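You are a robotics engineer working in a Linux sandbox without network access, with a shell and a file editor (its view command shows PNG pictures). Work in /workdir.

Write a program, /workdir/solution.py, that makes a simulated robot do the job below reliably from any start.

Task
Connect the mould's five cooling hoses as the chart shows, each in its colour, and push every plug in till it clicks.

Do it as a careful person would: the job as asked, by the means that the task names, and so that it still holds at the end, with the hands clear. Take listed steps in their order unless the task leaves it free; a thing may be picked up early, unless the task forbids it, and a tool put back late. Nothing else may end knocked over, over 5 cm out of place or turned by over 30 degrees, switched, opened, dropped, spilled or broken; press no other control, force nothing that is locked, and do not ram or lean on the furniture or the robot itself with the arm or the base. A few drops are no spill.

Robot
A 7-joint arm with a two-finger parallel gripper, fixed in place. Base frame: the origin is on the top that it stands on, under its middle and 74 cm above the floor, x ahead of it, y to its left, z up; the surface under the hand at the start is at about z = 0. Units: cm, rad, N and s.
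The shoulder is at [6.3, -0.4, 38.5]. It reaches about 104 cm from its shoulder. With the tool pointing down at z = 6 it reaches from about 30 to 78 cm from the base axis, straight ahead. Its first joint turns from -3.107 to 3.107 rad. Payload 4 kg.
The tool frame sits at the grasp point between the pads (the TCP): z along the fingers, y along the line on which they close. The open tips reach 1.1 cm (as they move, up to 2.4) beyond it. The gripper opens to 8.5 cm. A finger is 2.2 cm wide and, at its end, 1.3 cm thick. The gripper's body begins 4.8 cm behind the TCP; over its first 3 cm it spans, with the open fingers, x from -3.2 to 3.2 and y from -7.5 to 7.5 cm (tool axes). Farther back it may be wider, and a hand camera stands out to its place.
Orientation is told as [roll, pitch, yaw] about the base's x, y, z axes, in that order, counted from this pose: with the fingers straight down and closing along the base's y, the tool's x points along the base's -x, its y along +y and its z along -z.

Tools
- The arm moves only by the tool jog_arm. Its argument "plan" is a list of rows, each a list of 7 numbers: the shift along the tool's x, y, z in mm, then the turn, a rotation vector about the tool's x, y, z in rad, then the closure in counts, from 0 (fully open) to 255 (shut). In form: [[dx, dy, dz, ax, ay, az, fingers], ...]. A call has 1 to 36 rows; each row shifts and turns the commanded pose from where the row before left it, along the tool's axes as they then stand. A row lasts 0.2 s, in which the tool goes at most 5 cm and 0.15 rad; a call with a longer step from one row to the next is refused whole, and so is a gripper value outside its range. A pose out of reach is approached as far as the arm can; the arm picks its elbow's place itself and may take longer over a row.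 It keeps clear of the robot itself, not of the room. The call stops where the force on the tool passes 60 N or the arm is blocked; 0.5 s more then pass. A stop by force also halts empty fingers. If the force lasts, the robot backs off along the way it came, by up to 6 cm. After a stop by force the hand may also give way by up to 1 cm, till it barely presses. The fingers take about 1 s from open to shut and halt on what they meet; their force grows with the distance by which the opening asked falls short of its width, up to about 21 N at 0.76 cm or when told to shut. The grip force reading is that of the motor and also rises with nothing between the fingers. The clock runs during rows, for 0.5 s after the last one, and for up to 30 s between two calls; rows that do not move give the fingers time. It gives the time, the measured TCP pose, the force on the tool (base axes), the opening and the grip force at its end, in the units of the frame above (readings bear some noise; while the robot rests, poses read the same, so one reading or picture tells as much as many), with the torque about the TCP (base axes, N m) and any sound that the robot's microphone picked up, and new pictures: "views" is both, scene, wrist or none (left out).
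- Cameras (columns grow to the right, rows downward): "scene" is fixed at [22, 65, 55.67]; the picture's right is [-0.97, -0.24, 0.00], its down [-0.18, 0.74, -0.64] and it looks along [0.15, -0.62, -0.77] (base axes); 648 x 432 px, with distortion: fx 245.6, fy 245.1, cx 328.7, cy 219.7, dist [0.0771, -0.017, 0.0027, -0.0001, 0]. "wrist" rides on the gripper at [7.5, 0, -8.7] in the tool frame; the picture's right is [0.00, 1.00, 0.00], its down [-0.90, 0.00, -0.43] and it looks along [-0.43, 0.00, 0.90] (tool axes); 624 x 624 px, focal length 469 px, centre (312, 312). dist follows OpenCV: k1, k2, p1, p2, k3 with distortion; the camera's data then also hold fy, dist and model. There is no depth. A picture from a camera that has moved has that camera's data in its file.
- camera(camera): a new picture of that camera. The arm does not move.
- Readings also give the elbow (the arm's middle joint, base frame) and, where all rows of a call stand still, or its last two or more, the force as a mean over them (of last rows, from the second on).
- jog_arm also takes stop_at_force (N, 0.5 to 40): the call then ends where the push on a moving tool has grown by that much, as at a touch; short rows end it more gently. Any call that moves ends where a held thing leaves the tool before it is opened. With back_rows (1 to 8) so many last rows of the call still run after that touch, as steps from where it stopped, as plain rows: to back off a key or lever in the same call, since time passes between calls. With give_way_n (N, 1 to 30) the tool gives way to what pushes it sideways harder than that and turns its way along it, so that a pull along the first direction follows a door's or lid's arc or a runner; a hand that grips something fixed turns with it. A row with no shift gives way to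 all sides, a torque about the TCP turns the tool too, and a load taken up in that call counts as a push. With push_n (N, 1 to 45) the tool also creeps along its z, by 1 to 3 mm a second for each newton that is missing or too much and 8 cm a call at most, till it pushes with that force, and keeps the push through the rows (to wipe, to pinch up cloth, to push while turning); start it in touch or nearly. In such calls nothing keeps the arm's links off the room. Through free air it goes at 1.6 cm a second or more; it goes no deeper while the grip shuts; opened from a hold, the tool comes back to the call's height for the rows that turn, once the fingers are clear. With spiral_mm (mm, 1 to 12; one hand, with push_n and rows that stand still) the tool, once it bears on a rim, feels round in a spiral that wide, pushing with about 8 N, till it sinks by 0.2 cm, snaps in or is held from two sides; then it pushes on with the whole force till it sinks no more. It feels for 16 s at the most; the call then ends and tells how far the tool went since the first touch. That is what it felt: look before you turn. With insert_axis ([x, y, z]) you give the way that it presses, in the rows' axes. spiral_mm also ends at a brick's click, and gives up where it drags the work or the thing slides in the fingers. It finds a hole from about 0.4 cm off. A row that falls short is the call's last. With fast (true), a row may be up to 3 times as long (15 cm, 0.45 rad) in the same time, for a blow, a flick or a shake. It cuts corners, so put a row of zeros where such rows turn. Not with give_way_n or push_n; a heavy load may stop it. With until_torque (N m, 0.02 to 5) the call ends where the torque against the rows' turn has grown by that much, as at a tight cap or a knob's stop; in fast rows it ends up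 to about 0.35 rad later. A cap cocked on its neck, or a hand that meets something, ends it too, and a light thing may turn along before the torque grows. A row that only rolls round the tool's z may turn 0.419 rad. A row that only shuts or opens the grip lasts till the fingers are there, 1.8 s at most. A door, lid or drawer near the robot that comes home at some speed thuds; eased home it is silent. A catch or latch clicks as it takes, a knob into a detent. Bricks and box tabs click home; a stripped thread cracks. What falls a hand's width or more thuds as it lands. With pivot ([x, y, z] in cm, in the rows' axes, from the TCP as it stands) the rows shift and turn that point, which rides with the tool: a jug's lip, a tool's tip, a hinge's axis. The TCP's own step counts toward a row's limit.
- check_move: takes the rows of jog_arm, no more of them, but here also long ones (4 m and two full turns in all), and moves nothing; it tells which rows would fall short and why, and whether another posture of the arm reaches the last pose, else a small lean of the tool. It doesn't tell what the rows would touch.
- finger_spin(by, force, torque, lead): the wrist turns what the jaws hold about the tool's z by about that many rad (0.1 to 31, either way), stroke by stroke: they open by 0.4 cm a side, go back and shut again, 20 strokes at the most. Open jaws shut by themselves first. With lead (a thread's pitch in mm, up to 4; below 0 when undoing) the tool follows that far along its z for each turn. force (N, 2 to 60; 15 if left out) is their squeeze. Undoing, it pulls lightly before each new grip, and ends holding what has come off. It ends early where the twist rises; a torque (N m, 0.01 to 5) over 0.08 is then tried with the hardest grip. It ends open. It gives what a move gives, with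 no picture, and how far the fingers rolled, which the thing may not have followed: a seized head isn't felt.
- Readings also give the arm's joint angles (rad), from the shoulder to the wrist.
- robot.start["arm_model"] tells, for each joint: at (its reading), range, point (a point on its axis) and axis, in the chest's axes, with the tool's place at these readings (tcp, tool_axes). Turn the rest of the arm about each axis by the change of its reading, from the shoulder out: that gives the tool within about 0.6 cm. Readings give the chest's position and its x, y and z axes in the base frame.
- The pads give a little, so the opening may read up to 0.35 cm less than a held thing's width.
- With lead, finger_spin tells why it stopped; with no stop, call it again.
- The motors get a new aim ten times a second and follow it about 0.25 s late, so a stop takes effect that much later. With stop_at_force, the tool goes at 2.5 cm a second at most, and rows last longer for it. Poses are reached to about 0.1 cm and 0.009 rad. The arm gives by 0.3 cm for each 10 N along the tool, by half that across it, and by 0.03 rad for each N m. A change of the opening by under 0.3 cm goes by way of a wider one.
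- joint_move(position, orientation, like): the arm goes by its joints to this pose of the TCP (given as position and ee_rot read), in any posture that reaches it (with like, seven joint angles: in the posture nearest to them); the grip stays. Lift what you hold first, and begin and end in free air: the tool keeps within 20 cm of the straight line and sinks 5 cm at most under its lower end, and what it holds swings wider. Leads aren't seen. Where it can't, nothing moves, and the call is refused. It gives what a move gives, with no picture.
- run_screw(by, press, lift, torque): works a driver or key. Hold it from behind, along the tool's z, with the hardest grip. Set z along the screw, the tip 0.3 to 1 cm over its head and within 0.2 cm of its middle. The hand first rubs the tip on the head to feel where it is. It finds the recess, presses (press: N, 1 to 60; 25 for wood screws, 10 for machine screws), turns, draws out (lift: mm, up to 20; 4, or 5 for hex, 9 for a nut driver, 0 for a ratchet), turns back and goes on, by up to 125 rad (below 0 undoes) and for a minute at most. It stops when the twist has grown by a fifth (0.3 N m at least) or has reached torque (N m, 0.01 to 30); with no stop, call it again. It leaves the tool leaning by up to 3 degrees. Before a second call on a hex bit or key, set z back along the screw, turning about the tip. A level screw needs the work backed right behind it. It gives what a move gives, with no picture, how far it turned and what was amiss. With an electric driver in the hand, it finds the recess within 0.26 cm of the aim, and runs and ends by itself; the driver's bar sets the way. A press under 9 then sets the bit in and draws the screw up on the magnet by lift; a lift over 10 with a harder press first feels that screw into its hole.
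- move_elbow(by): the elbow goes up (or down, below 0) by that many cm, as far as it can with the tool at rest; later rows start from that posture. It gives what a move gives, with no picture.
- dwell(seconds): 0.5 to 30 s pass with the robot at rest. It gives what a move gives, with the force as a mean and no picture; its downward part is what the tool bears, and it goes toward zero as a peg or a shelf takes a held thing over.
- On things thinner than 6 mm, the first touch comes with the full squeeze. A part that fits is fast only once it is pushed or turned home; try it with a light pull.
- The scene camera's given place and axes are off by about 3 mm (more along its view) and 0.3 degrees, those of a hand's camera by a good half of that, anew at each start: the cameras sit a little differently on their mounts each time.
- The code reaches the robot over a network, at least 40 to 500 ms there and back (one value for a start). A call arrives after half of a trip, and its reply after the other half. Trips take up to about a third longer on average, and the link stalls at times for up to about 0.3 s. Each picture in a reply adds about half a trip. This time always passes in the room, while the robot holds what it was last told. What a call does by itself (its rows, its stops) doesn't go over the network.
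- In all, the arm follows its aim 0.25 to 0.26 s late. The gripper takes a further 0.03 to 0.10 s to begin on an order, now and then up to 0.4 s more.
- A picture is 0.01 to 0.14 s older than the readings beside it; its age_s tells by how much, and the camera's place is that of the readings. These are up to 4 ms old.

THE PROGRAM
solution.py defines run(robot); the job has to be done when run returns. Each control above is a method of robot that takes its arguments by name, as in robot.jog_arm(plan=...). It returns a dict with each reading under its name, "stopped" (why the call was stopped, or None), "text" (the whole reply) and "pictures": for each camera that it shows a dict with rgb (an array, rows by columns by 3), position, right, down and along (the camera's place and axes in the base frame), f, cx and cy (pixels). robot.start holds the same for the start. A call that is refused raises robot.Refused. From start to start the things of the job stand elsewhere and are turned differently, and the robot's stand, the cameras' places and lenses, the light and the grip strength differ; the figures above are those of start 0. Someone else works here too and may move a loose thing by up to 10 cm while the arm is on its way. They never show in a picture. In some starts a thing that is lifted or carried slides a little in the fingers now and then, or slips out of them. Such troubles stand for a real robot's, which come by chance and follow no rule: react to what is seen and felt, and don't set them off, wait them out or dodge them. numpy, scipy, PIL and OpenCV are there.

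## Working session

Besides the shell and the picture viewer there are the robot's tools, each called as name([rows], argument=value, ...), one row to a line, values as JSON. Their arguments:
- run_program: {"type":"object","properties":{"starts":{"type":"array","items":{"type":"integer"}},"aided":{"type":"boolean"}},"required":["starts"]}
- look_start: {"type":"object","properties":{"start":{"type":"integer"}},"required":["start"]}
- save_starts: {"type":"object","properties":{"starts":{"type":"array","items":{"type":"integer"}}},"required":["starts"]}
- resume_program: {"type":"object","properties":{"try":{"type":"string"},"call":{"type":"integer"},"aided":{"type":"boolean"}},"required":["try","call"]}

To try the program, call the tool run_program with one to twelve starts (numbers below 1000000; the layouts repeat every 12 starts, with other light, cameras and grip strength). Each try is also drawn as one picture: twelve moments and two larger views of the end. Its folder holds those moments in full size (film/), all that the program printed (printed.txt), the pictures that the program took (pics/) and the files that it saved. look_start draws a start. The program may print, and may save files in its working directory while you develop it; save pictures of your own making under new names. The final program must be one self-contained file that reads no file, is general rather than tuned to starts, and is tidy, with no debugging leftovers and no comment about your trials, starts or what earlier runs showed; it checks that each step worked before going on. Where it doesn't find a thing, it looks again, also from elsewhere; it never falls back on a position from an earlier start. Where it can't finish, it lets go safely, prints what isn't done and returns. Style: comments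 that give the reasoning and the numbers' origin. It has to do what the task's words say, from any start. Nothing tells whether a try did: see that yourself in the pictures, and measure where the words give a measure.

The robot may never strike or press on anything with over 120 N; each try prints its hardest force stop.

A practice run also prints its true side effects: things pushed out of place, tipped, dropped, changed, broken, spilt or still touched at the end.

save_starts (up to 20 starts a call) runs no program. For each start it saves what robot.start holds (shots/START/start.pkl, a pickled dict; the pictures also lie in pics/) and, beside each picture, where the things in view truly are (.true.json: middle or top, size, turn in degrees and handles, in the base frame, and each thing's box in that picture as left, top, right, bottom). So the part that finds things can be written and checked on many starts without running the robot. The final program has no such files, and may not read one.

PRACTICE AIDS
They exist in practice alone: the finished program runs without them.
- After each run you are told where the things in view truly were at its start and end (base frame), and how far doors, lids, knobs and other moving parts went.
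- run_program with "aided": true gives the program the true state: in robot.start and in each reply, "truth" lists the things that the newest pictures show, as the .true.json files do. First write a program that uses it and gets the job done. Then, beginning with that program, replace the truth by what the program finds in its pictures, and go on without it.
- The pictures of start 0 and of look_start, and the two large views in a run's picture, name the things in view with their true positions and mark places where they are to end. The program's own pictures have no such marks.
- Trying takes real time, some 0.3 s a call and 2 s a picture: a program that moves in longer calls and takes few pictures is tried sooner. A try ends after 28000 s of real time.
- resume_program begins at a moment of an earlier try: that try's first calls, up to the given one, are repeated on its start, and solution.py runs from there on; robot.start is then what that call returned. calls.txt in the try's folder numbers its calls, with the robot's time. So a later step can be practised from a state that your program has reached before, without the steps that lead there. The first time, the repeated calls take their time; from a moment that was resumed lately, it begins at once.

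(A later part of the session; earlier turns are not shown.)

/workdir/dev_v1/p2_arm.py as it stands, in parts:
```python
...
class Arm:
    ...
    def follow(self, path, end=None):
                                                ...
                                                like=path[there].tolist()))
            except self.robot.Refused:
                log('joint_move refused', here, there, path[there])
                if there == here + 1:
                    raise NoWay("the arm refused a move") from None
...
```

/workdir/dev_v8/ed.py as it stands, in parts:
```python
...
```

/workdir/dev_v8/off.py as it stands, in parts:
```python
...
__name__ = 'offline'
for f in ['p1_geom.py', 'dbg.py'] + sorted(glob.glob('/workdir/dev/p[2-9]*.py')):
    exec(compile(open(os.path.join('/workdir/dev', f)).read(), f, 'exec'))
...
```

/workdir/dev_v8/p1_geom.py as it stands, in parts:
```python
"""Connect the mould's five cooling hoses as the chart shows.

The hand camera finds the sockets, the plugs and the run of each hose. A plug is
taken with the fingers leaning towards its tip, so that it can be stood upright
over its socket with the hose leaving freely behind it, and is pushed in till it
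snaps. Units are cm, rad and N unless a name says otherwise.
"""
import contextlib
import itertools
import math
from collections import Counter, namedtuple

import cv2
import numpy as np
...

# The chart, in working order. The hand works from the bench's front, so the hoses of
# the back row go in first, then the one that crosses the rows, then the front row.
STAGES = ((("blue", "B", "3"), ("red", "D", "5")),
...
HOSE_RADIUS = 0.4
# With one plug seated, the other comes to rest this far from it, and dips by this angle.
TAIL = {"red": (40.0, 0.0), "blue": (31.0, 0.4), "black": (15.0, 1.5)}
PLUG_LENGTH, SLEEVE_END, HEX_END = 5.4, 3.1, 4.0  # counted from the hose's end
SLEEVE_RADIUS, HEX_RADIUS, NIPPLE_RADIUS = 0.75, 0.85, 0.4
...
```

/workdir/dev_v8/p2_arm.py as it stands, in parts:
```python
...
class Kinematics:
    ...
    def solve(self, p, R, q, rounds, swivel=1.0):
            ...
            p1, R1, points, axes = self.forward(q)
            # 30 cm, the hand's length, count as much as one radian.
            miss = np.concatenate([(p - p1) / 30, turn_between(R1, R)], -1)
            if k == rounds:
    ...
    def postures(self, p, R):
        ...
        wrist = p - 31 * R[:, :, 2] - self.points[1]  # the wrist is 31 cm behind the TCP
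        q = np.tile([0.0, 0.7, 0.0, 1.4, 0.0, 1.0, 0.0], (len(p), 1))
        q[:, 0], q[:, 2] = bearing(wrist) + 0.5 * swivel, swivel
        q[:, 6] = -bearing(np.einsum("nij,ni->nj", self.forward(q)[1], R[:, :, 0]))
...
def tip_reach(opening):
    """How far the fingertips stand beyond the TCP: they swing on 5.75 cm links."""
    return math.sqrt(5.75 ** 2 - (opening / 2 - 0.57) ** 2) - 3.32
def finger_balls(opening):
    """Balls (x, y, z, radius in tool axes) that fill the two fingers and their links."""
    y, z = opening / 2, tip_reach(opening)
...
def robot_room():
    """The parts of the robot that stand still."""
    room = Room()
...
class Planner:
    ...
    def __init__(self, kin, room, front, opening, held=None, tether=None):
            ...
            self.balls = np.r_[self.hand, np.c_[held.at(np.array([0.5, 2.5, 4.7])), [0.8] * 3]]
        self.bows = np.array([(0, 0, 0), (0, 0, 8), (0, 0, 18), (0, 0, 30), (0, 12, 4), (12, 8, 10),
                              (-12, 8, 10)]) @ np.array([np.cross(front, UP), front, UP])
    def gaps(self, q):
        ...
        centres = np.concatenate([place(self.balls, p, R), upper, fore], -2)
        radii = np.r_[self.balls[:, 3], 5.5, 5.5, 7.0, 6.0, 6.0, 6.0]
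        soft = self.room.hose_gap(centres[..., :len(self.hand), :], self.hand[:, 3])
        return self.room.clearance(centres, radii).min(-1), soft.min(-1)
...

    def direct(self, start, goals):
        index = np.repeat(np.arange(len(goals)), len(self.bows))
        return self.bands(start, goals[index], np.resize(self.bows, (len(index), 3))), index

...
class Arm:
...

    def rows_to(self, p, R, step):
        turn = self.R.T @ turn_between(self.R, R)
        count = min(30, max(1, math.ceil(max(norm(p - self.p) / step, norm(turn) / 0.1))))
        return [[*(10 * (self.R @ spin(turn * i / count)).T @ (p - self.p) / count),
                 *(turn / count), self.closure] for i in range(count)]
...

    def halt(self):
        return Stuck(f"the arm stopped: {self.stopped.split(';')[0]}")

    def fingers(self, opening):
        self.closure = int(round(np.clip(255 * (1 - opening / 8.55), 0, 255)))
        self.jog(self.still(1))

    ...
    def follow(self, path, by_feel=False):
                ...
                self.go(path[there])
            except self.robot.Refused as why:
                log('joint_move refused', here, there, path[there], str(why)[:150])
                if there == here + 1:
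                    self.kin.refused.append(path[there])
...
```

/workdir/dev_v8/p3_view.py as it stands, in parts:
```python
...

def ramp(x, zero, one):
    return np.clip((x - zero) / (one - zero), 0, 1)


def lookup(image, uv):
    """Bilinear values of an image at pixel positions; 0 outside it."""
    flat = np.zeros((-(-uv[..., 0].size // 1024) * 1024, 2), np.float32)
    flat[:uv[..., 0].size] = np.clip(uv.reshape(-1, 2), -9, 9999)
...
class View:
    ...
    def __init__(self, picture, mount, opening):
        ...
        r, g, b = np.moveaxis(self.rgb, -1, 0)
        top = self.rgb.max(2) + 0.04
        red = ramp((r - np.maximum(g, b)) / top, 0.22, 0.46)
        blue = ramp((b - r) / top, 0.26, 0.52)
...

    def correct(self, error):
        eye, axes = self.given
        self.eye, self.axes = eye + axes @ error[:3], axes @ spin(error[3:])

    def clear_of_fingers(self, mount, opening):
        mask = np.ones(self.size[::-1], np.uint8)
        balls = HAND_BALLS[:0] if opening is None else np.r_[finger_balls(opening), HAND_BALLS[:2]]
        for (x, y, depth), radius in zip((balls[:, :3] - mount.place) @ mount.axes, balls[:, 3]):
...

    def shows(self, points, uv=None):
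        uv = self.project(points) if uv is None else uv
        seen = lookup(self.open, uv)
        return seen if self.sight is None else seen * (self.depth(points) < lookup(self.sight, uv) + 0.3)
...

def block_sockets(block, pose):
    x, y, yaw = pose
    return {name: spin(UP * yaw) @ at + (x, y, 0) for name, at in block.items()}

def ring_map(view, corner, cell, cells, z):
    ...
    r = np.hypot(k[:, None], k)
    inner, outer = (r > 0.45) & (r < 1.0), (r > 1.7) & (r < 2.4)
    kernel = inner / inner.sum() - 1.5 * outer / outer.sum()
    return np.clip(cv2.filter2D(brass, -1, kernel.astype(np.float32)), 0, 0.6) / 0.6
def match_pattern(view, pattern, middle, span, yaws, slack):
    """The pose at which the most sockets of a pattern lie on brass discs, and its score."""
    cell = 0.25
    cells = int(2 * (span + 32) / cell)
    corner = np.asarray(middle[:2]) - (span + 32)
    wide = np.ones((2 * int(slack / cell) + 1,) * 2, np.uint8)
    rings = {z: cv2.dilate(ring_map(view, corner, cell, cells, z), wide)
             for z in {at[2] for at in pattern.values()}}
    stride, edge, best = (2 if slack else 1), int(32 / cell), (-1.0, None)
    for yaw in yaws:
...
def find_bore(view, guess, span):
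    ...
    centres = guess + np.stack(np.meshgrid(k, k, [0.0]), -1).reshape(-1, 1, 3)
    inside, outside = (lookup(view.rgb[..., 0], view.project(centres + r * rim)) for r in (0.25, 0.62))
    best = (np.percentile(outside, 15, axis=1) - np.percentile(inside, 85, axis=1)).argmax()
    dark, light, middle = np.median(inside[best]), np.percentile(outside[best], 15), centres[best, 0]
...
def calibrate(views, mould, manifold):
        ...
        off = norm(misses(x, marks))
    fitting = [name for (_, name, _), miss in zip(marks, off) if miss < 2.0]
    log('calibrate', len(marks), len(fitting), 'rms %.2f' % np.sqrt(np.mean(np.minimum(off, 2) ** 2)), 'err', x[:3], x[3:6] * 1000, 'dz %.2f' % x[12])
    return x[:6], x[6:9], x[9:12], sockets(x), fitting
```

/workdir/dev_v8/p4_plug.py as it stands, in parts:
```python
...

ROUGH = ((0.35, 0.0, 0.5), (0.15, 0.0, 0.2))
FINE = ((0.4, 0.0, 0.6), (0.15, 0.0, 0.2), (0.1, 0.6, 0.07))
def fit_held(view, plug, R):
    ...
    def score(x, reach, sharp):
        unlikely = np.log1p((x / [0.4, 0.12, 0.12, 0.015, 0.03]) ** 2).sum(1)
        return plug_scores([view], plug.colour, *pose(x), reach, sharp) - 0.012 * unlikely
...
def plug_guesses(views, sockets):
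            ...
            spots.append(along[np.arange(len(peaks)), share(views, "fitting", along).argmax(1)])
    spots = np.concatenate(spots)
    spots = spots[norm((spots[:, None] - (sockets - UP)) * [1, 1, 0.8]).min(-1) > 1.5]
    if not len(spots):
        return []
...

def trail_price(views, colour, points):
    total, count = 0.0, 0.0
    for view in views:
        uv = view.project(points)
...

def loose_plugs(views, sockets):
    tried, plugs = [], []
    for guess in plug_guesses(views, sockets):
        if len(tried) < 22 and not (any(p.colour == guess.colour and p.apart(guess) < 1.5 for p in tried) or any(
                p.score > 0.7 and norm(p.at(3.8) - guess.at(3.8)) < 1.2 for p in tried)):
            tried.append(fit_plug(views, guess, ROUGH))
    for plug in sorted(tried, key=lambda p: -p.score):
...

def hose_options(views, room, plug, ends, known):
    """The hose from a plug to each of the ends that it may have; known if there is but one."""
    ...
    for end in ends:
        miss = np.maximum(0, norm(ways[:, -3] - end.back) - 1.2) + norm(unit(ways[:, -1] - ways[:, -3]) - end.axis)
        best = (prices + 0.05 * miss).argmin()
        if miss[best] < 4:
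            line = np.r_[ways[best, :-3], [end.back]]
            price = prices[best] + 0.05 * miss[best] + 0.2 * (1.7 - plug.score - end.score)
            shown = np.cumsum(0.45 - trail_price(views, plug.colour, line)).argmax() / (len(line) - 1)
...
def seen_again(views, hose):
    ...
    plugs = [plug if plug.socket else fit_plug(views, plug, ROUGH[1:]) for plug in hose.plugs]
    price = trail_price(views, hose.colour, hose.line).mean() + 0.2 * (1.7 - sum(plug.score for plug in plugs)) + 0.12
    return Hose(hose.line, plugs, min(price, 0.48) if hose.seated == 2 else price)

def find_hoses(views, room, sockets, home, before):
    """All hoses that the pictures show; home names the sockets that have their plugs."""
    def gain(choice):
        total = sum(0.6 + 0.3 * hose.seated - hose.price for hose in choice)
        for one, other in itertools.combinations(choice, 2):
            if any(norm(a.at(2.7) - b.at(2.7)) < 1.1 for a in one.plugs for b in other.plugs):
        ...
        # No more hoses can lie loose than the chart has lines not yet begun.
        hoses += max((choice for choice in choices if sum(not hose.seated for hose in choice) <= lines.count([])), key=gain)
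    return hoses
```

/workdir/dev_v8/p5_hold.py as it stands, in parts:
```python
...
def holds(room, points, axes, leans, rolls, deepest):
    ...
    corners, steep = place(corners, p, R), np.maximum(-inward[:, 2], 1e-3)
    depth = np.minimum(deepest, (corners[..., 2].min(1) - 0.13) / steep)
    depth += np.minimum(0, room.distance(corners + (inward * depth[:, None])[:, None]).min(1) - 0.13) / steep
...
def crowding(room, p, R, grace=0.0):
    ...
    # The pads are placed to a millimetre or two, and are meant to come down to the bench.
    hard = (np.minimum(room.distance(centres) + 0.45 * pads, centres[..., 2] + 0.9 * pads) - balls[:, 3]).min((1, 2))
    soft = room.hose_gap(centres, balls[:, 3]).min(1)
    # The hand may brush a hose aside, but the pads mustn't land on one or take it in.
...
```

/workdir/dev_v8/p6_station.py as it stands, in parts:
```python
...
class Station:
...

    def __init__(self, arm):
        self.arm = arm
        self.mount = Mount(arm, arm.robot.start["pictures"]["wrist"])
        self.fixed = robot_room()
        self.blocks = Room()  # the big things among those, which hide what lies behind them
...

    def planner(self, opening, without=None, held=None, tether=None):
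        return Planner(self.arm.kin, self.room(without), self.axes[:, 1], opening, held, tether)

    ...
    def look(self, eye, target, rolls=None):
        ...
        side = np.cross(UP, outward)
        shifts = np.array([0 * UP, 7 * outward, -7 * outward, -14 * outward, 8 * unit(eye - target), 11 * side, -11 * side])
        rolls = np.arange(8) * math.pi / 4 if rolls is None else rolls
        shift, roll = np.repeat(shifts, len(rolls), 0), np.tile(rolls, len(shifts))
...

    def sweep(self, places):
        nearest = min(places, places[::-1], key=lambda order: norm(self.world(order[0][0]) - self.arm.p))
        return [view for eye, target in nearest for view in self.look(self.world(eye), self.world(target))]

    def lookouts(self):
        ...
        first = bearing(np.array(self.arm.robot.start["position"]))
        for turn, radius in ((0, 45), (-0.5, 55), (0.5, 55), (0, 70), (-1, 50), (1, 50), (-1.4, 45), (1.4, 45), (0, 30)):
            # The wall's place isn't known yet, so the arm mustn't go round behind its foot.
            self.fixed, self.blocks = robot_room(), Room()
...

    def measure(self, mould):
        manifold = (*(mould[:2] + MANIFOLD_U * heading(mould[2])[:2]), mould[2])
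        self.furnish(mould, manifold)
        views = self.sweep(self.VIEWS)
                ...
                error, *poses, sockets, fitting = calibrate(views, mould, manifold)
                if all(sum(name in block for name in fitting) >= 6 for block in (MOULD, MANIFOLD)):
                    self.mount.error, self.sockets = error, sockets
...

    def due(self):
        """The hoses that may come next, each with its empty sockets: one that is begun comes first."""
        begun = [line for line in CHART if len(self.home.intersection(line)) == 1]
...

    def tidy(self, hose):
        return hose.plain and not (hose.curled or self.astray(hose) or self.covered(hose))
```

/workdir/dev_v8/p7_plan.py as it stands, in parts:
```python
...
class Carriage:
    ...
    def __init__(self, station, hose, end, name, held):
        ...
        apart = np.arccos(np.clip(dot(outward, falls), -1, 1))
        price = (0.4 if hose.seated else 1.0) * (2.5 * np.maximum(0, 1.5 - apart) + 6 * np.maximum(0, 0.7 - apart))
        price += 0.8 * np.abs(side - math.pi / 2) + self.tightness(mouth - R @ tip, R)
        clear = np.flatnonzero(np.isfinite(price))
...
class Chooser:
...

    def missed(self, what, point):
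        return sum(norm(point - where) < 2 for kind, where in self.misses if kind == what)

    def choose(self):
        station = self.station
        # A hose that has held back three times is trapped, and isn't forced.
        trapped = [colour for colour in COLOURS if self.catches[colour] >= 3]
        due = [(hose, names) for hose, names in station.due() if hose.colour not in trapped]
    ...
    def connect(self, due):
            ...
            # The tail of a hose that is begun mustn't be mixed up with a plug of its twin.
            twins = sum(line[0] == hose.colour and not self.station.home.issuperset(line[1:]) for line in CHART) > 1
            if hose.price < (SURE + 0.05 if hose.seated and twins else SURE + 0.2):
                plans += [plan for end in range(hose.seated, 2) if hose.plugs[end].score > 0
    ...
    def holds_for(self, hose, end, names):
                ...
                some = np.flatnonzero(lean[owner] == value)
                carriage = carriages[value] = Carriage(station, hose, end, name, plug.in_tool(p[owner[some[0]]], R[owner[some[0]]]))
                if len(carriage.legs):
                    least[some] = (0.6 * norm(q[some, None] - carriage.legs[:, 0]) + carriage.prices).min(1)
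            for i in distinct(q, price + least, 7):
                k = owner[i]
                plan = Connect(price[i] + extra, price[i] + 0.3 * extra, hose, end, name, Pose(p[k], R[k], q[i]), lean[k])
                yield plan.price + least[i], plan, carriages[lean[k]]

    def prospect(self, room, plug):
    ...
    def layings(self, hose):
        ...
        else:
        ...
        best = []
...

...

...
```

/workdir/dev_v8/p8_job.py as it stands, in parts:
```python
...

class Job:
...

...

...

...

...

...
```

```bash
cd /workdir/dev; cat > /tmp/e.py <<'E'
from ed import *
# ---- p1
cut('p1_geom.py', '"""Connect the mould', 'import contextlib', '''"""Connect the mould's five cooling hoses as the chart shows.

The hand camera finds the sockets, the plugs and the run of each hose, anew before
every move. A plug is taken with the fingers leaning towards its tip, so that it can
be stood upright over its socket with the hose leaving freely behind it. It is pushed
in till it clicks and then tried with a light pull. A hose whose plugs can't be taken
as they lie is first laid down elsewhere.

Units are cm, rad and N. Holds and ways are compared by a "price": one unit is about
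1.7 rad of joint travel, or 0.5 cm less room for the hand than is wanted. The weights
in a price only rank what is possible; what would collide has an infinite price.
"""
''')
sub('p1_geom.py', '''# With one plug seated, the other comes to rest this far from it, and dips by this angle.
''', '''# With one plug seated, the hose arches over and the other plug comes to rest about this far
# from it, dipping by this angle. It follows from the hose's length and stiffness.
''')
sub('p1_geom.py', '''# The chart, in working order. The hand works from the bench's front, so the hoses of
# the back row go in first, then the one that crosses the rows, then the front row.''',
'''# The lines printed on the chart, in working order. The hand works from the bench's front, so
# the hoses of the back row go in first, then the one that crosses the rows, then the front row.''')

# ---- p2
sub('p2_arm.py', '''            # 30 cm, the hand's length, count as much as one radian.
''', '''            # 30 cm, the hand's length, count as much as one radian. A pose is reached at
            # 0.004 of that, which is the 0.1 cm to which the arm itself gets there.
''')
sub('p2_arm.py', '''        q = np.tile([0.0, 0.7, 0.0, 1.4, 0.0, 1.0, 0.0], (len(p), 1))
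''', '''        q = np.tile([0.0, 0.7, 0.0, 1.4, 0.0, 1.0, 0.0], (len(p), 1))  # hand down at mid reach
''')
sub('p2_arm.py', '''    """How far the fingertips stand beyond the TCP: they swing on 5.75 cm links."""''',
'''    """How far the fingertips stand beyond the TCP. They swing on links, from 1.1 cm when
    open to 2.4 cm when shut."""''')
sub('p2_arm.py', '''    """Balls (x, y, z, radius in tool axes) that fill the two fingers and their links."""''',
'''    """Balls (x, y, z, radius in tool axes) that fill the two fingers, 2.2 cm wide and 1.3 cm
    thick, and their links, which span 15 cm when open."""''')
sub('p2_arm.py', '''    """The parts of the robot that stand still."""''', '''    """The parts of the robot that stand still, as the cameras show them."""''')
sub('p2_arm.py', '''        self.bows = np.array([(0, 0, 0)''', '''        # A path may bow out by so much along the bench, to the front and upwards.
        self.bows = np.array([(0, 0, 0)''')
sub('p2_arm.py', '''        radii = np.r_[self.balls[:, 3], 5.5, 5.5, 7.0, 6.0, 6.0, 6.0]
''', '''        radii = np.r_[self.balls[:, 3], 5.5, 5.5, 7.0, 6.0, 6.0, 6.0]  # the links, with 1 cm to spare
''')
sub('p2_arm.py', '''    def direct(self, start, goals):
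''', '''    def direct(self, start, goals):
        """Paths to the goals with each of the bows, and the goal that each one is for."""
''')
sub('p2_arm.py', '''    def rows_to(self, p, R, step):
''', '''    def rows_to(self, p, R, step):
        """Equal rows to a pose. Of a call's 36 rows, some are left for standing still, and a turn
        of 0.1 rad keeps within the 0.15 that a row may have."""
''')
sub('p2_arm.py', '''    def halt(self):
''', '''    def halt(self):
        """The exception for a call that was stopped."""
''')
sub('p2_arm.py', '''    def fingers(self, opening):
''', '''    def fingers(self, opening):
        """Open or shut to a width; the 255 counts span 8.55 cm."""
''')
sub('p2_arm.py', '''            except self.robot.Refused as why:
                log('joint_move refused', here, there, path[there], str(why)[:150])
''', '''            except self.robot.Refused:
                log('joint_move refused', here, there, path[there])
''')

# ---- p3
sub('p3_view.py', '''def ramp(x, zero, one):
''', '''def ramp(x, zero, one):
    """0 at zero, 1 at one, and linear between."""
''')
sub('p3_view.py', '''    flat = np.zeros((-(-uv''', '''    # remap takes no more than 32767 positions to a row, so they are folded into rows of 1024.
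    flat = np.zeros((-(-uv''')
sub('p3_view.py', '''        top = self.rgb.max(2) + 0.04
''', '''        # Colours are ratios to the strongest channel, so that shade doesn't change them. Each ramp
        # lies between the value of the grey steel and that of the thing's own surface.
        top = self.rgb.max(2) + 0.04
''')
sub('p3_view.py', '''    def correct(self, error):
''', '''    def correct(self, error):
        """Set the camera's place from the given one and the mount's error."""
''')
sub('p3_view.py', '''    def clear_of_fingers(self, mount, opening):
''', '''    def clear_of_fingers(self, mount, opening):
        """1 where the fingers leave the picture free; all of it if the opening is None."""
''')
sub('p3_view.py', '''    def shows(self, points, uv=None):
''', '''    def shows(self, points, uv=None):
        """1 for points that are in the picture and not hidden by a finger or a block."""
''')
sub('p3_view.py', '''def block_sockets(block, pose):
''', '''def block_sockets(block, pose):
    """The mouths of a block's sockets at a pose (x, y, yaw)."""
''')
sub('p3_view.py', '''    inner, outer = (r > 0.45) & (r < 1.0), (r > 1.7) & (r < 2.4)
''', '''    inner, outer = (r > 0.45) & (r < SOCKET_RADIUS), (r > 1.7) & (r < 2.4)  # the face, and beyond the hex
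''')
sub('p3_view.py', '''    cell = 0.25
    cells = int(2 * (span + 32) / cell)
    corner = np.asarray(middle[:2]) - (span + 32)
''', '''    cell, margin = 0.25, 32  # no socket is as far as the margin from the mould's middle
    cells = int(2 * (span + margin) / cell)
    corner = np.asarray(middle[:2]) - (span + margin)
''')
sub('p3_view.py', 'int(32 / cell)', 'int(margin / cell)')
sub('p3_view.py', '''    inside, outside = (lookup(view.rgb[..., 0], view.project(centres + r * rim)) for r in (0.25, 0.62))
''', '''    # The bore's radius is 0.42 cm: one ring of samples lies inside it, one on the brass round it.
    inside, outside = (lookup(view.rgb[..., 0], view.project(centres + r * rim)) for r in (0.25, 0.62))
''')
sub('p3_view.py', '''    fitting = [name for (_, name, _), miss in zip(marks, off) if miss < 2.0]
''', '''    fitting = [name for (_, name, _), miss in zip(marks, off) if miss < 2.0]  # 2 px are 0.13 cm there
''')

# ---- p4
sub('p4_plug.py', '''ROUGH = ((0.35''', '''# Stages for fit_plug: each searches about as far as the one before may have left the plug off.
ROUGH = ((0.35''')
sub('p4_plug.py', '''        unlikely = np.log1p(''', '''        # The pads let it slide along itself more easily than across, and hardly tilt.
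        unlikely = np.log1p(''')
sub('p4_plug.py', '''    spots = np.concatenate(spots)
''', '''    spots = np.concatenate(spots)
    # The sockets are brass too.
''')
sub('p4_plug.py', '''def trail_price(views, colour, points):
''', '''def trail_price(views, colour, points):
    """The mean price, over the pictures that show them, of points as a hose's centre line."""
''')
sub('p4_plug.py', '''def loose_plugs(views, sockets):
''', '''def loose_plugs(views, sockets):
    """The plugs that are in no socket, the plainest first. Guesses at the same spot are fitted once."""
''')
sub('p4_plug.py', '''        if len(tried) < 22 and not (any(p.colour == guess.colour and p.apart(guess) < 1.5 for p in tried) or any(
                p.score > 0.7 and norm(p.at(3.8) - guess.at(3.8)) < 1.2 for p in tried)):
''', '''        again = any(p.colour == guess.colour and p.apart(guess) < 1.5 for p in tried)
        taken = any(p.score > 0.7 and norm(p.at(3.8) - guess.at(3.8)) < 1.2 for p in tried)
        if len(tried) < 22 and not (again or taken):
''')
sub('p4_plug.py', '''        miss = np.maximum(0, norm(ways[:, -3] - end.back) - 1.2) + norm(unit(ways[:, -1] - ways[:, -3]) - end.axis)
''', '''        miss = np.maximum(0, norm(ways[:, -3] - end.back) - 1.2)
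        miss += norm(unit(ways[:, -1] - ways[:, -3]) - end.axis)
''')
sub('p4_plug.py', '''    price = trail_price(views, hose.colour, hose.line).mean() + 0.2 * (1.7 - sum(plug.score for plug in plugs)) + 0.12
''', '''    price = trail_price(views, hose.colour, hose.line).mean() + doubt(plugs) + 0.12
''')
sub('p4_plug.py', '''0.05 * miss[best] + 0.2 * (1.7 - plug.score - end.score)''', '''0.05 * miss[best] + doubt([plug, end])''')
sub('p4_plug.py', '''def hose_options(''', '''def doubt(plugs):
    """What poorly seen plugs add to a hose's price; a plain one scores about 0.85."""
    return 0.2 * sum(0.85 - plug.score for plug in plugs)


def hose_options(''')
sub('p4_plug.py', '''    def gain(choice):
''', '''    def gain(choice):
        """The worth of a set of hoses: no two may share a plug, or much of their way."""
''')
sub('p4_plug.py', '''        hoses += max((choice for choice in choices if sum(not hose.seated for hose in choice) <= lines.count([])), key=gain)
''', '''        possible = [choice for choice in choices if sum(not hose.seated for hose in choice) <= lines.count([])]
        hoses += max(possible, key=gain)
''')

# ---- p5
sub('p5_hold.py', '''    depth = np.minimum(deepest,''', '''    # The pads stop 0.13 cm short of what is below, since poses are reached to 0.1 cm.
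    depth = np.minimum(deepest,''')
sub('p5_hold.py', '''    hard = (np.minimum(room.distance(centres) + 0.45 * pads, centres[..., 2] + 0.9 * pads) - balls[:, 3]).min((1, 2))
''', '''    hard = np.minimum(room.distance(centres) + 0.45 * pads, centres[..., 2] + 0.9 * pads)
    hard = (hard - balls[:, 3]).min((1, 2))
''')

# ---- p6
sub('p6_station.py', '''    def planner(self, opening, without=None, held=None, tether=None):
''', '''    def planner(self, opening, without=None, held=None, tether=None):
''')
sub('p6_station.py', '''        shifts = np.array([0 * UP, 7 * outward, -7 * outward, -14 * outward, 8 * unit(eye - target), 11 * side, -11 * side])
''', '''        # The place may be out of reach or too near the robot, so others round it will do, at a price.
        shifts = np.array([0 * UP, 7 * outward, -7 * outward, -14 * outward, 8 * unit(eye - target),
                           11 * side, -11 * side])
''')
sub('p6_station.py', '''    def sweep(self, places):
''', '''    def sweep(self, places):
        """Pictures from places in the mould's frame, beginning at the nearer end."""
''')
sub('p6_station.py', '''        for turn, radius in ((0, 45), (-0.5, 55), (0.5, 55), (0, 70), (-1, 50), (1, 50), (-1.4, 45), (1.4, 45), (0, 30)):
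''', '''        for turn, radius in self.LOOKOUTS:
''')
sub('p6_station.py', '''

    def __init__(self, arm):
''', '''
    # Where to look for the mould: a turn from the hand's first bearing, and a distance within reach.
    LOOKOUTS = ((0, 45), (-0.5, 55), (0.5, 55), (0, 70), (-1, 50), (1, 50), (-1.4, 45), (1.4, 45), (0, 30))

    def __init__(self, arm):
''')
sub('p6_station.py', '''    def measure(self, mould):
''', '''    def measure(self, mould):
        """From a rough pose of the mould, measure the sockets and the camera's mount; give the pictures."""
''')
sub('p6_station.py', '''                if all(sum(name in block''', '''                # Six sightings give four times the readings that a block's pose has unknowns.
                if all(sum(name in block''')
sub('p6_station.py', '''    def tidy(self, hose):
''', '''    def tidy(self, hose):
        """Whether a hose is plainly seen, stretched out, in front of the blocks and under no other."""
''')

# ---- p7
sub('p7_plan.py', '''        price = (0.4 if hose.seated else 1.0) * (2.5 * np.maximum(0, 1.5 - apart) + 6 * np.maximum(0, 0.7 - apart))
''', '''        price = 2.5 * np.maximum(0, 1.5 - apart) + 6 * np.maximum(0, 0.7 - apart)
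        price *= 0.4 if hose.seated else 1.0
''')
sub('p7_plan.py', '''    def missed(self, what, point):
''', '''    def missed(self, what, point):
        """How often a hold near this point has been tried in vain."""
''')
sub('p7_plan.py', '''    def choose(self):
''', '''    def choose(self):
        """The next Connect, or a Shift that prepares one. The more Shifts have been made for one
        plug, the poorer a hold is accepted."""
''')
sub('p7_plan.py', '''            twins = sum(line[0] == hose.colour and not self.station.home.issuperset(line[1:]) for line in CHART) > 1
''', '''            twins = [line[0] for line in self.station.undone()].count(hose.colour) > 1
''')
sub('p6_station.py', '''    def due(self):
''', '''    def undone(self):
        """The chart's lines that still lack a plug."""
        return [line for line in CHART if not self.home.issuperset(line[1:])]

    def due(self):
''')
sub('p7_plan.py', '''                carriage = carriages[value] = Carriage(station, hose, end, name, plug.in_tool(p[owner[some[0]]], R[owner[some[0]]]))
''', '''                held = plug.in_tool(p[owner[some[0]]], R[owner[some[0]]])  # alike for all holds of a lean
                carriage = carriages[value] = Carriage(station, hose, end, name, held)
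''')
sub('p7_plan.py', '''                k = owner[i]
                plan = Connect(price[i] + extra, price[i] + 0.3 * extra, hose, end, name, Pose(p[k], R[k], q[i]), lean[k])
''', '''                k = owner[i]
                hold = Pose(p[k], R[k], q[i])
                plan = Connect(price[i] + extra, price[i] + 0.3 * extra, hose, end, name, hold, lean[k])
''')
sub('p7_plan.py', '''            motions = [(turn, pivot) for turn in np.radians(np.arange(-78, 79, 6)) - now if abs(turn) > 0.08 or not flat]
''', '''            turns = np.radians(np.arange(-78, 79, 6)) - now
            motions = [(turn, pivot) for turn in turns if abs(turn) > 0.08 or not flat]
''')
sub('p7_plan.py', '''            motions = [(square + turn''', '''            # Lanes 3 cm apart, a hose and a finger, between the blocks' front and the bench's edge.
            motions = [(square + turn''')
sub('p7_plan.py', '''                    price += min([6.0, *plug_holds(room, near, LEANS[[0, 3]], ROLLS[:24:3])[2]]) / 5 / (2 - hose.seated)
''', '''                    offers = plug_holds(room, near, LEANS[[0, 3]], ROLLS[:24:3])[2]
                    price += min([6.0, *offers]) / 5 / (2 - hose.seated)
''')
sub('p7_plan.py', '''        price = crowding(room, p, R) + prices[index] + np.abs(askew[which]) + 0.5 * lean + 2 * self.missed("shift", p)
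''', '''        price = crowding(room, p, R) + prices[index] + np.abs(askew[which]) + 0.5 * lean
        price += 2 * self.missed("shift", p)
''')
sub('p7_plan.py', '''        price += 3 * np.maximum(0, 0.25 - depth - np.clip(spine[index, 2] - HOSE_RADIUS, 0, 1) * R[:, 2, 2] / np.cos(lean))
''', '''        lower = np.clip(spine[index, 2] - HOSE_RADIUS, 0, 1) * -R[:, 2, 2] / np.cos(lean)
        price += 3 * np.maximum(0, 0.25 + lower - depth)
''')
cut('p7_plan.py', '''                # 5 cm clear the other hoses''', '''                if move.price < min(''', '''                rise, tether = self.leeway(hose, p[i], along[index[i]], min(lag[index[i]], 22 if crossings else 15))
                if hauled:
                    descent, extra = self.descent(hose, index[i], new, drop)
                else:
                    descent, extra = [(drop.p + min(rise, 10) * UP, drop.R)], 0.0
                move = Shift(worth + 0.3 * total[k] + extra, hose, Pose(p[i], R[i], q[k]), rise, descent, drop, tether)
''')
sub('p7_plan.py', '''    def descent(self, hose, i, new, drop):
''', '''    def leeway(self, hose, p, along, tail):
        """A Shift's rise and Tether, for a pinch at p that is so far along the hose and has a tail beyond it."""
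        if not hose.seated:
            return 5.0, Tether(p, np.inf, 0.0)  # 5 cm clear the other hoses
        # A tail droops by 0.6 of its length. From behind the blocks, it has to pass over them.
        rise = max(5.0, 3 + 0.6 * tail, self.station.astray(hose) * (28 - p[2]))
        tether = Tether(hose.plugs[0].back, along - 4, 1.0)
        while rise > 4 and norm(p + rise * UP - tether.point) > tether.reach:
            rise -= 1
        return rise, tether

    def descent(self, hose, i, new, drop):
''')
sub('p7_plan.py', '''                move = Shift(worth + 0.3 * total[k] + extra, hose, Pose(p[i], R[i], q[k]), rise, descent, drop, tether)
''', '''                hold = Pose(p[i], R[i], q[k])
                move = Shift(worth + 0.3 * total[k] + extra, hose, hold, rise, descent, drop, tether)
''')
sub('p7_plan.py', '''                rise, tether = self.leeway(hose, p[i], along[index[i]], min(lag[index[i]], 22 if crossings else 15))
''', '''                tail = min(lag[index[i]], 22 if crossings else 15)
                rise, tether = self.leeway(hose, p[i], along[index[i]], tail)
''')
sub('p7_plan.py', '''        price = np.where(self.kin.slide(drop.q, p + height[:, None] * UP, R)[1], 0.1 * lower + 0.5 * tilt, np.inf)
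        k = price.argmin()
        return [(p[k] + height[k] * UP, R[k]), (p[k] + min(height[k], hang[k]) * UP, R[k]), (drop.p + 6 * UP, drop.R)], price[k]
''', '''        reached = self.kin.slide(drop.q, p + height[:, None] * UP, R)[1]
        price = np.where(reached, 0.1 * lower + 0.5 * tilt, np.inf)
        k = price.argmin()
        top, touch = p[k] + height[k] * UP, p[k] + min(height[k], hang[k]) * UP
        return [(top, R[k]), (touch, R[k]), (drop.p + 6 * UP, drop.R)], price[k]
''')

# ---- p8
sub('p8_job.py', '''class Job:
''', '''class Job:
    """Carries out the chosen moves and checks each step of them."""

''')
sub('p8_job.py', '''    def work(self):
        arm, station = self.arm, self.station
        arm.line(arm.p + 8 * UP, step=4)
        views = station.find()
        most = idle = troubles = vain = 0
''', '''    def work(self):
        """Look, choose and move, till the pictures of a last look leave no socket empty."""
        arm, station = self.arm, self.station
        arm.line(arm.p + 8 * UP, step=4)  # well above everything, before the joints are moved
        views = station.find()
        # The most plugs seated so far, the rounds since, and those in a row that failed or found no move.
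        most = idle = troubles = vain = 0
''')
sub('p8_job.py', '''                if len(station.home) == 2 * len(CHART):
''', '''                if not station.undone():
''')
sub('p8_job.py', '''        arm.line(p - 3 * R[:, 2], R, stop_at_force=12)
''', '''        # A hose that is brushed pushes back with a few newtons; more is something hard.
        arm.line(p - 3 * R[:, 2], R, stop_at_force=12)
''')
sub('p8_job.py', '''    def withdraw(self, length, liked, **options):
''', '''    def withdraw(self, length, liked, **options):
        """Move the hand straight by a length, the clearest way near the liked one."""
''')
sub('p8_job.py', '''        if seen.score < 0.4 or''', '''        # From afar a plug is placed to within 1 cm. One that is much farther off has been moved.
        if seen.score < 0.4 or''')
sub('p8_job.py', '''        arm, station, (_, _, hose, end, name, _, _) = self.arm, self.station, move
''', '''        arm, station, hose, end, name = self.arm, self.station, move.hose, move.end, move.name
''')
cut('p8_job.py', '''    def seat(self, seen, proper, name):''', '''    def let_go(self):''', '''    def tip(self, held, name):
        """Where the held plug's tip is, counted from a socket's mouth."""
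        return self.arm.p + self.arm.R @ held.at(PLUG_LENGTH) - self.station.sockets[name]

    def push(self, length, force):
        """Straight down, in rows of 1 mm so as to stop gently. Tells whether the catch was heard."""
        arm = self.arm
        arm.line(arm.p - length * UP, step=0.1, stop_at_force=force)
        log('  push', force, self.station.local(arm.p), arm.heard, bool(arm.stopped))
        return "snap" in arm.heard

    def enter(self, seen, proper, name, R):
        """Poke lightly till the tip sinks into the socket. Tells whether it has clicked already."""
        arm, held, inward = self.arm, centred(seen), unit(R[:, 2] * [1, 1, 0])
        arm.line(self.station.sockets[name] + 1.5 * UP - R @ held.at(PLUG_LENGTH), R, step=1.5)
        # The picture and the grip tell the tip's place about equally well, and least well along
        # the fingers. Each poke goes where the bore most likely is, given those that missed.
        spots = np.stack(np.meshgrid(*[np.linspace(-0.8, 0.8, 33)] * 2), -1).reshape(-1, 2)
        odds = (1 + norm(spots / [0.3, 0.15]) ** 2) ** -2
        middle = R @ (held.at(PLUG_LENGTH) - (seen.at(PLUG_LENGTH) + proper.at(PLUG_LENGTH)) / 2)
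        spots = middle * [1, 1, 0] + spots @ np.array([inward, np.cross(UP, inward)])

        def tip():
            return self.tip(held, name)

        def drawn_in(at):  # the socket's lead-in takes a tip that is 0.2 cm off
            return ramp(norm((spots - at[..., None, :])[..., :2]), 0.26, 0.14)

        catchment = drawn_in(spots)
        for _ in range(14):  # so many pokes cover the socket's face
            aim = spots[(catchment @ odds).argmax()] + 0.4 * UP
            if tip()[2] < 0.2:
                arm.line(arm.p + (0.4 - tip()[2]) * UP, R, step=0.6)
            arm.line(arm.p + aim - tip(), R, step=0.6)
            arm.nudge((aim - tip()) * [1, 1, 0])
            clicked = self.push(1.5, 9)
            log('  poke', tip())
            if clicked or tip()[2] < -0.45:  # deeper than the lead-in and the tip's error together
                return clicked
            odds *= 1 - 0.95 * drawn_in(tip())
        raise Stuck(f"the plug didn't find socket {name}")

    def seat(self, seen, proper, name):
        """Push the held plug into its socket till it clicks, and try it.

        seen is the plug as the last picture shows it in the fingers, proper as they took it."""
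        arm, held, inward = self.arm, centred(seen), bearing(self.arm.R[None, :, 2])
        clicked = self.enter(seen, proper, name, stood_up(held, inward)[0])
        # The catch takes at 13 to 17 N. More is no use once the fingers have slid down the plug.
        clicked = clicked or self.push(2.4, 20)
        clicked = clicked or (self.tip(held, name)[2] > -DEPTH - 0.8 and self.push(2.4, 32))
        if not clicked:
            # It jams if it sits askew in the fingers. The socket holds it upright while they take it anew.
            depth, R = min(-self.tip(held, name)[2], 1.0), stood_up(proper, inward)[0]
            arm.fingers(READY)
            p = self.station.sockets[name] - depth * UP - R @ proper.at(PLUG_LENGTH)
            arm.line(p, R, step=0.3, rest=1, stop_at_force=8)
            arm.fingers(0)
            log('  regrip', arm.opening)
            gripped = self.ON_SLEEVE[0] < arm.opening < self.ON_SLEEVE[1]
            if not (gripped and (self.push(2.4, 20) or self.push(2.4, 32))):
                raise Stuck(f"the plug didn't click in socket {name}")
        # A locked plug holds the hand back; a loose one comes out with under 2 N.
        # The first 1.5 cm may go into easing the push.
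        arm.line(arm.p + 3 * UP, step=0.1, stop_at_force=5)
        log('  pull', self.tip(held, name), arm.heard, arm.stopped)
        if not arm.stopped or arm.opening < 1.1:
            raise Stuck(f"the plug isn't locked in socket {name}")
        self.push(1.5, 10)  # back through the catch's play

''')
sub('p8_job.py', '''        if arm.p[2] < 28:
            self.withdraw(8''', '''        if arm.p[2] < ARCH_TOP:
            self.withdraw(8''')
sub('p8_job.py', '''        if arm.p[2] < 28:
            with''', '''        if arm.p[2] < ARCH_TOP:
            with''')
sub('p1_geom.py', '''PLUG_LENGTH, SLEEVE_END''', '''ARCH_TOP = 28.0  # about the height to which a connected hose rises
PLUG_LENGTH, SLEEVE_END''')
sub('p7_plan.py', '(28 - p[2])', '(ARCH_TOP - p[2])')
sub('p8_job.py', '''    for colour, *names in CHART:
        if not job.station.home.issuperset(names):
            print(f"Not done: the {colour} hose from {names[0]} to {names[1]}.")
''', '''    for colour, one, other in job.station.undone():
        print(f"Not done: the {colour} hose from {one} to {other}.")
''')
E
PYTHONPATH=. python3 /tmp/e.py
cat > strip.py <<'E'
# builds the final program: the parts without their debug lines
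import glob, re, ast, sys
src = ''.join(open(f).read().strip('\n') + '\n\n\n' for f in sorted(glob.glob('/workdir/dev/p[1-8]*.py')))
src = '\n'.join(l for l in src.split('\n') if not re.match(r'\s*log(_\w+)?\(', l) and '# DEBUG' not in l).rstrip('\n') + '\n'
tree = ast.parse(src); assert not re.search(r'\blog(_\w+)?\(|DEBUG|\btime\.|open\(', src)
names = [n.id for n in ast.walk(tree) if isinstance(n, ast.Name) and isinstance(n.ctx, ast.Load)] + [n.attr for n in ast.walk(tree) if isinstance(n, ast.Attribute) and isinstance(n.ctx, ast.Load)]
for n in ast.walk(tree):
    if isinstance(n, (ast.FunctionDef, ast.ClassDef)) and n.name not in names and n.name not in ('run', '__init__'): print('unused def', n.name)
    if isinstance(n, ast.Name) and isinstance(n.ctx, ast.Store) and n.id not in names and n.id != '_': print('unused name', n.id)
    if isinstance(n, ast.FunctionDef):
        st = {m.id for m in ast.walk(n) if isinstance(m, ast.Name) and isinstance(m.ctx, ast.Store)} | {a.arg for a in n.args.args}
        ld = {m.id for m in ast.walk(n) if isinstance(m, ast.Name) and isinstance(m.ctx, ast.Load)}
        if st - ld - {'_', 'self'}: print('unused in', n.name, st - ld - {'_', 'self'})
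for i, l in enumerate(src.split('\n'), 1):
    if len(l) > 116: print('long', i, len(l), l.strip()[:60])
open(sys.argv[1], 'w').write(src); print(src.count('\n'), 'lines')
E
python3 strip.py /tmp/final.py; grep -n "push\|poke" sm.sh lg.sh | cut -c1-200
```

```text
2063 lines
sm.sh:2:for d in /workdir/runs/$1_start*; do echo -n "${d##*start}: "; awk '/^CONNECT/{printf " %s/%s:", $4, $10} /^  push/{printf "%s", ($2==9?"p":$2==20?"P":$2==10?"":"X"); if ($0 ~ /snap/) printf "
lg.sh:2:grep -v '^  prove\|^  pull\|^  scene\|^calib' runs/$1_start$2/log.txt | awk '/^    [rb]|^  (push|at grip|opening|side|close|held|leave)/{sub(/^ +/,""); printf " | %s", $0; next} {printf "\n%s"
```

```bash
cd /workdir; OMP_NUM_THREADS=1 python3 dev/t8.py 36,60,1 36,61,3 36,62,5 36,63,2 36,64,8 36,71,4 36,69,19 2>&1 | cut -c1-260; python3 dev/strip.py /workdir/solution.py; python3 -m py_compile solution.py && cp solution.py final_v1.py; sed -n 1,60p solution.py
```

```text
36 60 1  : CONNECT blue 1 3 price 3.8 risk 0.4 lean 45 |   side 60 fall 146 |   leave [ 5.97  8.2  20.63] [-15.78   8.18  23.92] False | ok 4.6s 22 calls
36 61 3 5D :   shift blue price 0.6 2.0 turn 3 rise 5 [-14.14  25.22   2.72] -> [-34.55  17.     3.01] haul 4 [30.7  0.  38.7] extra 0.2 tilt 0.35 | SHIFT blue |   leave [-31.59  17.01   9.36] [-19.68  28.9   23.53] False | ok 5.8s 29 calls
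36 62 5 35B : CONNECT red 1 D price 1.3 risk 0.0 lean 45 |   side 90 fall -0 |   leave [-32.75  19.46  20.37] [-24.33   4.89  34.54] False | ok 0.2s 21 calls
36 63 2 3 : CONNECT blue 1 B price 1.6 risk 0.5 lean 45 |   side 90 fall 0 |   leave [-24.78  20.43  20.42] [-12.91  32.35  34.59] False | ok 0.4s 17 calls
36 64 8 235BCD : CONNECT blue 0 A price 2.6 risk 0.4 lean 45 |   side 90 fall 21 |   leave [-14.81  14.62  25.32] [-10.46  -1.63  39.49] False | ok 1.4s 15 calls
36 71 4 B : CONNECT blue 1 3 price 1.7 risk 0.2 lean 45 |   side 90 fall 180 |   leave [ 5.44 19.45 22.91] [ 5.44 28.44 42.99] False | ok 0.4s 23 calls
36 69 19 12356ABCD :   shift black price 0.1 2.7 turn 14 rise 7 [11.04  5.18 13.63] -> [11.76  7.04 19.3 ] | SHIFT black |   leave [ 8.54  9.55 24.98] [ 6.21 18.23 45.06] False | ok 0.9s 12 calls
2063 lines
"""Connect the mould's five cooling hoses as the chart shows.

The hand camera finds the sockets, the plugs and the run of each hose, anew before
every move. A plug is taken with the fingers leaning towards its tip, so that it can
be stood upright over its socket with the hose leaving freely behind it. It is pushed
in till it clicks and then tried with a light pull. A hose whose plugs can't be taken
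as they lie is first laid down elsewhere.

Units are cm, rad and N. Holds and ways are compared by a "price": one unit is about
1.7 rad of joint travel, or 0.5 cm less room for the hand than is wanted. The weights
in a price only rank what is possible; what would collide has an infinite price.
"""
import contextlib
import itertools
import math
from collections import Counter, namedtuple

import cv2
import numpy as np
from scipy.optimize import least_squares
from scipy.spatial import cKDTree
from scipy.spatial.transform import Rotation

# ---------------------------------------------------------------- the job

# The lines printed on the chart, in working order. The hand works from the bench's front, so
# the hoses of the back row go in first, then the one that crosses the rows, then the front row.
STAGES = ((("blue", "B", "3"), ("red", "D", "5")),
          (("red", "C", "2"),),
          (("blue", "A", "6"), ("black", "4", "1")))
CHART = [line for stage in STAGES for line in stage]
COLOURS = ("red", "blue", "black")

# Sizes of the parts, measured with the hand camera.
HOSE_LENGTH = {"red": 50.0, "blue": 42.0, "black": 26.0}  # between the plugs
HOSE_RADIUS = 0.4
# With one plug seated, the hose arches over and the other plug comes to rest about this far
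# from it, dipping by this angle. It follows from the hose's length and stiffness.
TAIL = {"red": (40.0, 0.0), "blue": (31.0, 0.4), "black": (15.0, 1.5)}
ARCH_TOP = 28.0  # about the height to which a connected hose rises
PLUG_LENGTH, SLEEVE_END, HEX_END = 5.4, 3.1, 4.0  # counted from the hose's end
SLEEVE_RADIUS, HEX_RADIUS, NIPPLE_RADIUS = 0.75, 0.85, 0.4
BORE_RADIUS, SOCKET_RADIUS = 0.42, 1.0
# Socket mouths in their block's frame: u along the bench away from the manifold,
# v across it to the front, z over the bench.
MOULD = {"5": (-5.5, -2.8, 10.3), "3": (0.5, -2.8, 10.3), "2": (5.5, -2.8, 10.3),
         "6": (-5.5, 2.8, 10.3), "4": (0.5, 2.8, 10.3), "1": (5.5, 2.8, 10.3)}
MANIFOLD = {"D": (-2.8, -2.8, 7.8), "B": (2.8, -2.8, 7.8),
            "C": (-2.8, 2.8, 7.8), "A": (2.8, 2.8, 7.8)}

UP = np.array([0.0, 0.0, 1.0])
FINGERS_DOWN = np.diag([-1.0, 1.0, -1.0])  # the tool's axes at roll = pitch = yaw = 0
WIDE = 8.5  # the gripper's full opening


class Stuck(Exception):
    """A step can't be done from here; the message says which."""


class NoWay(Stuck):
```

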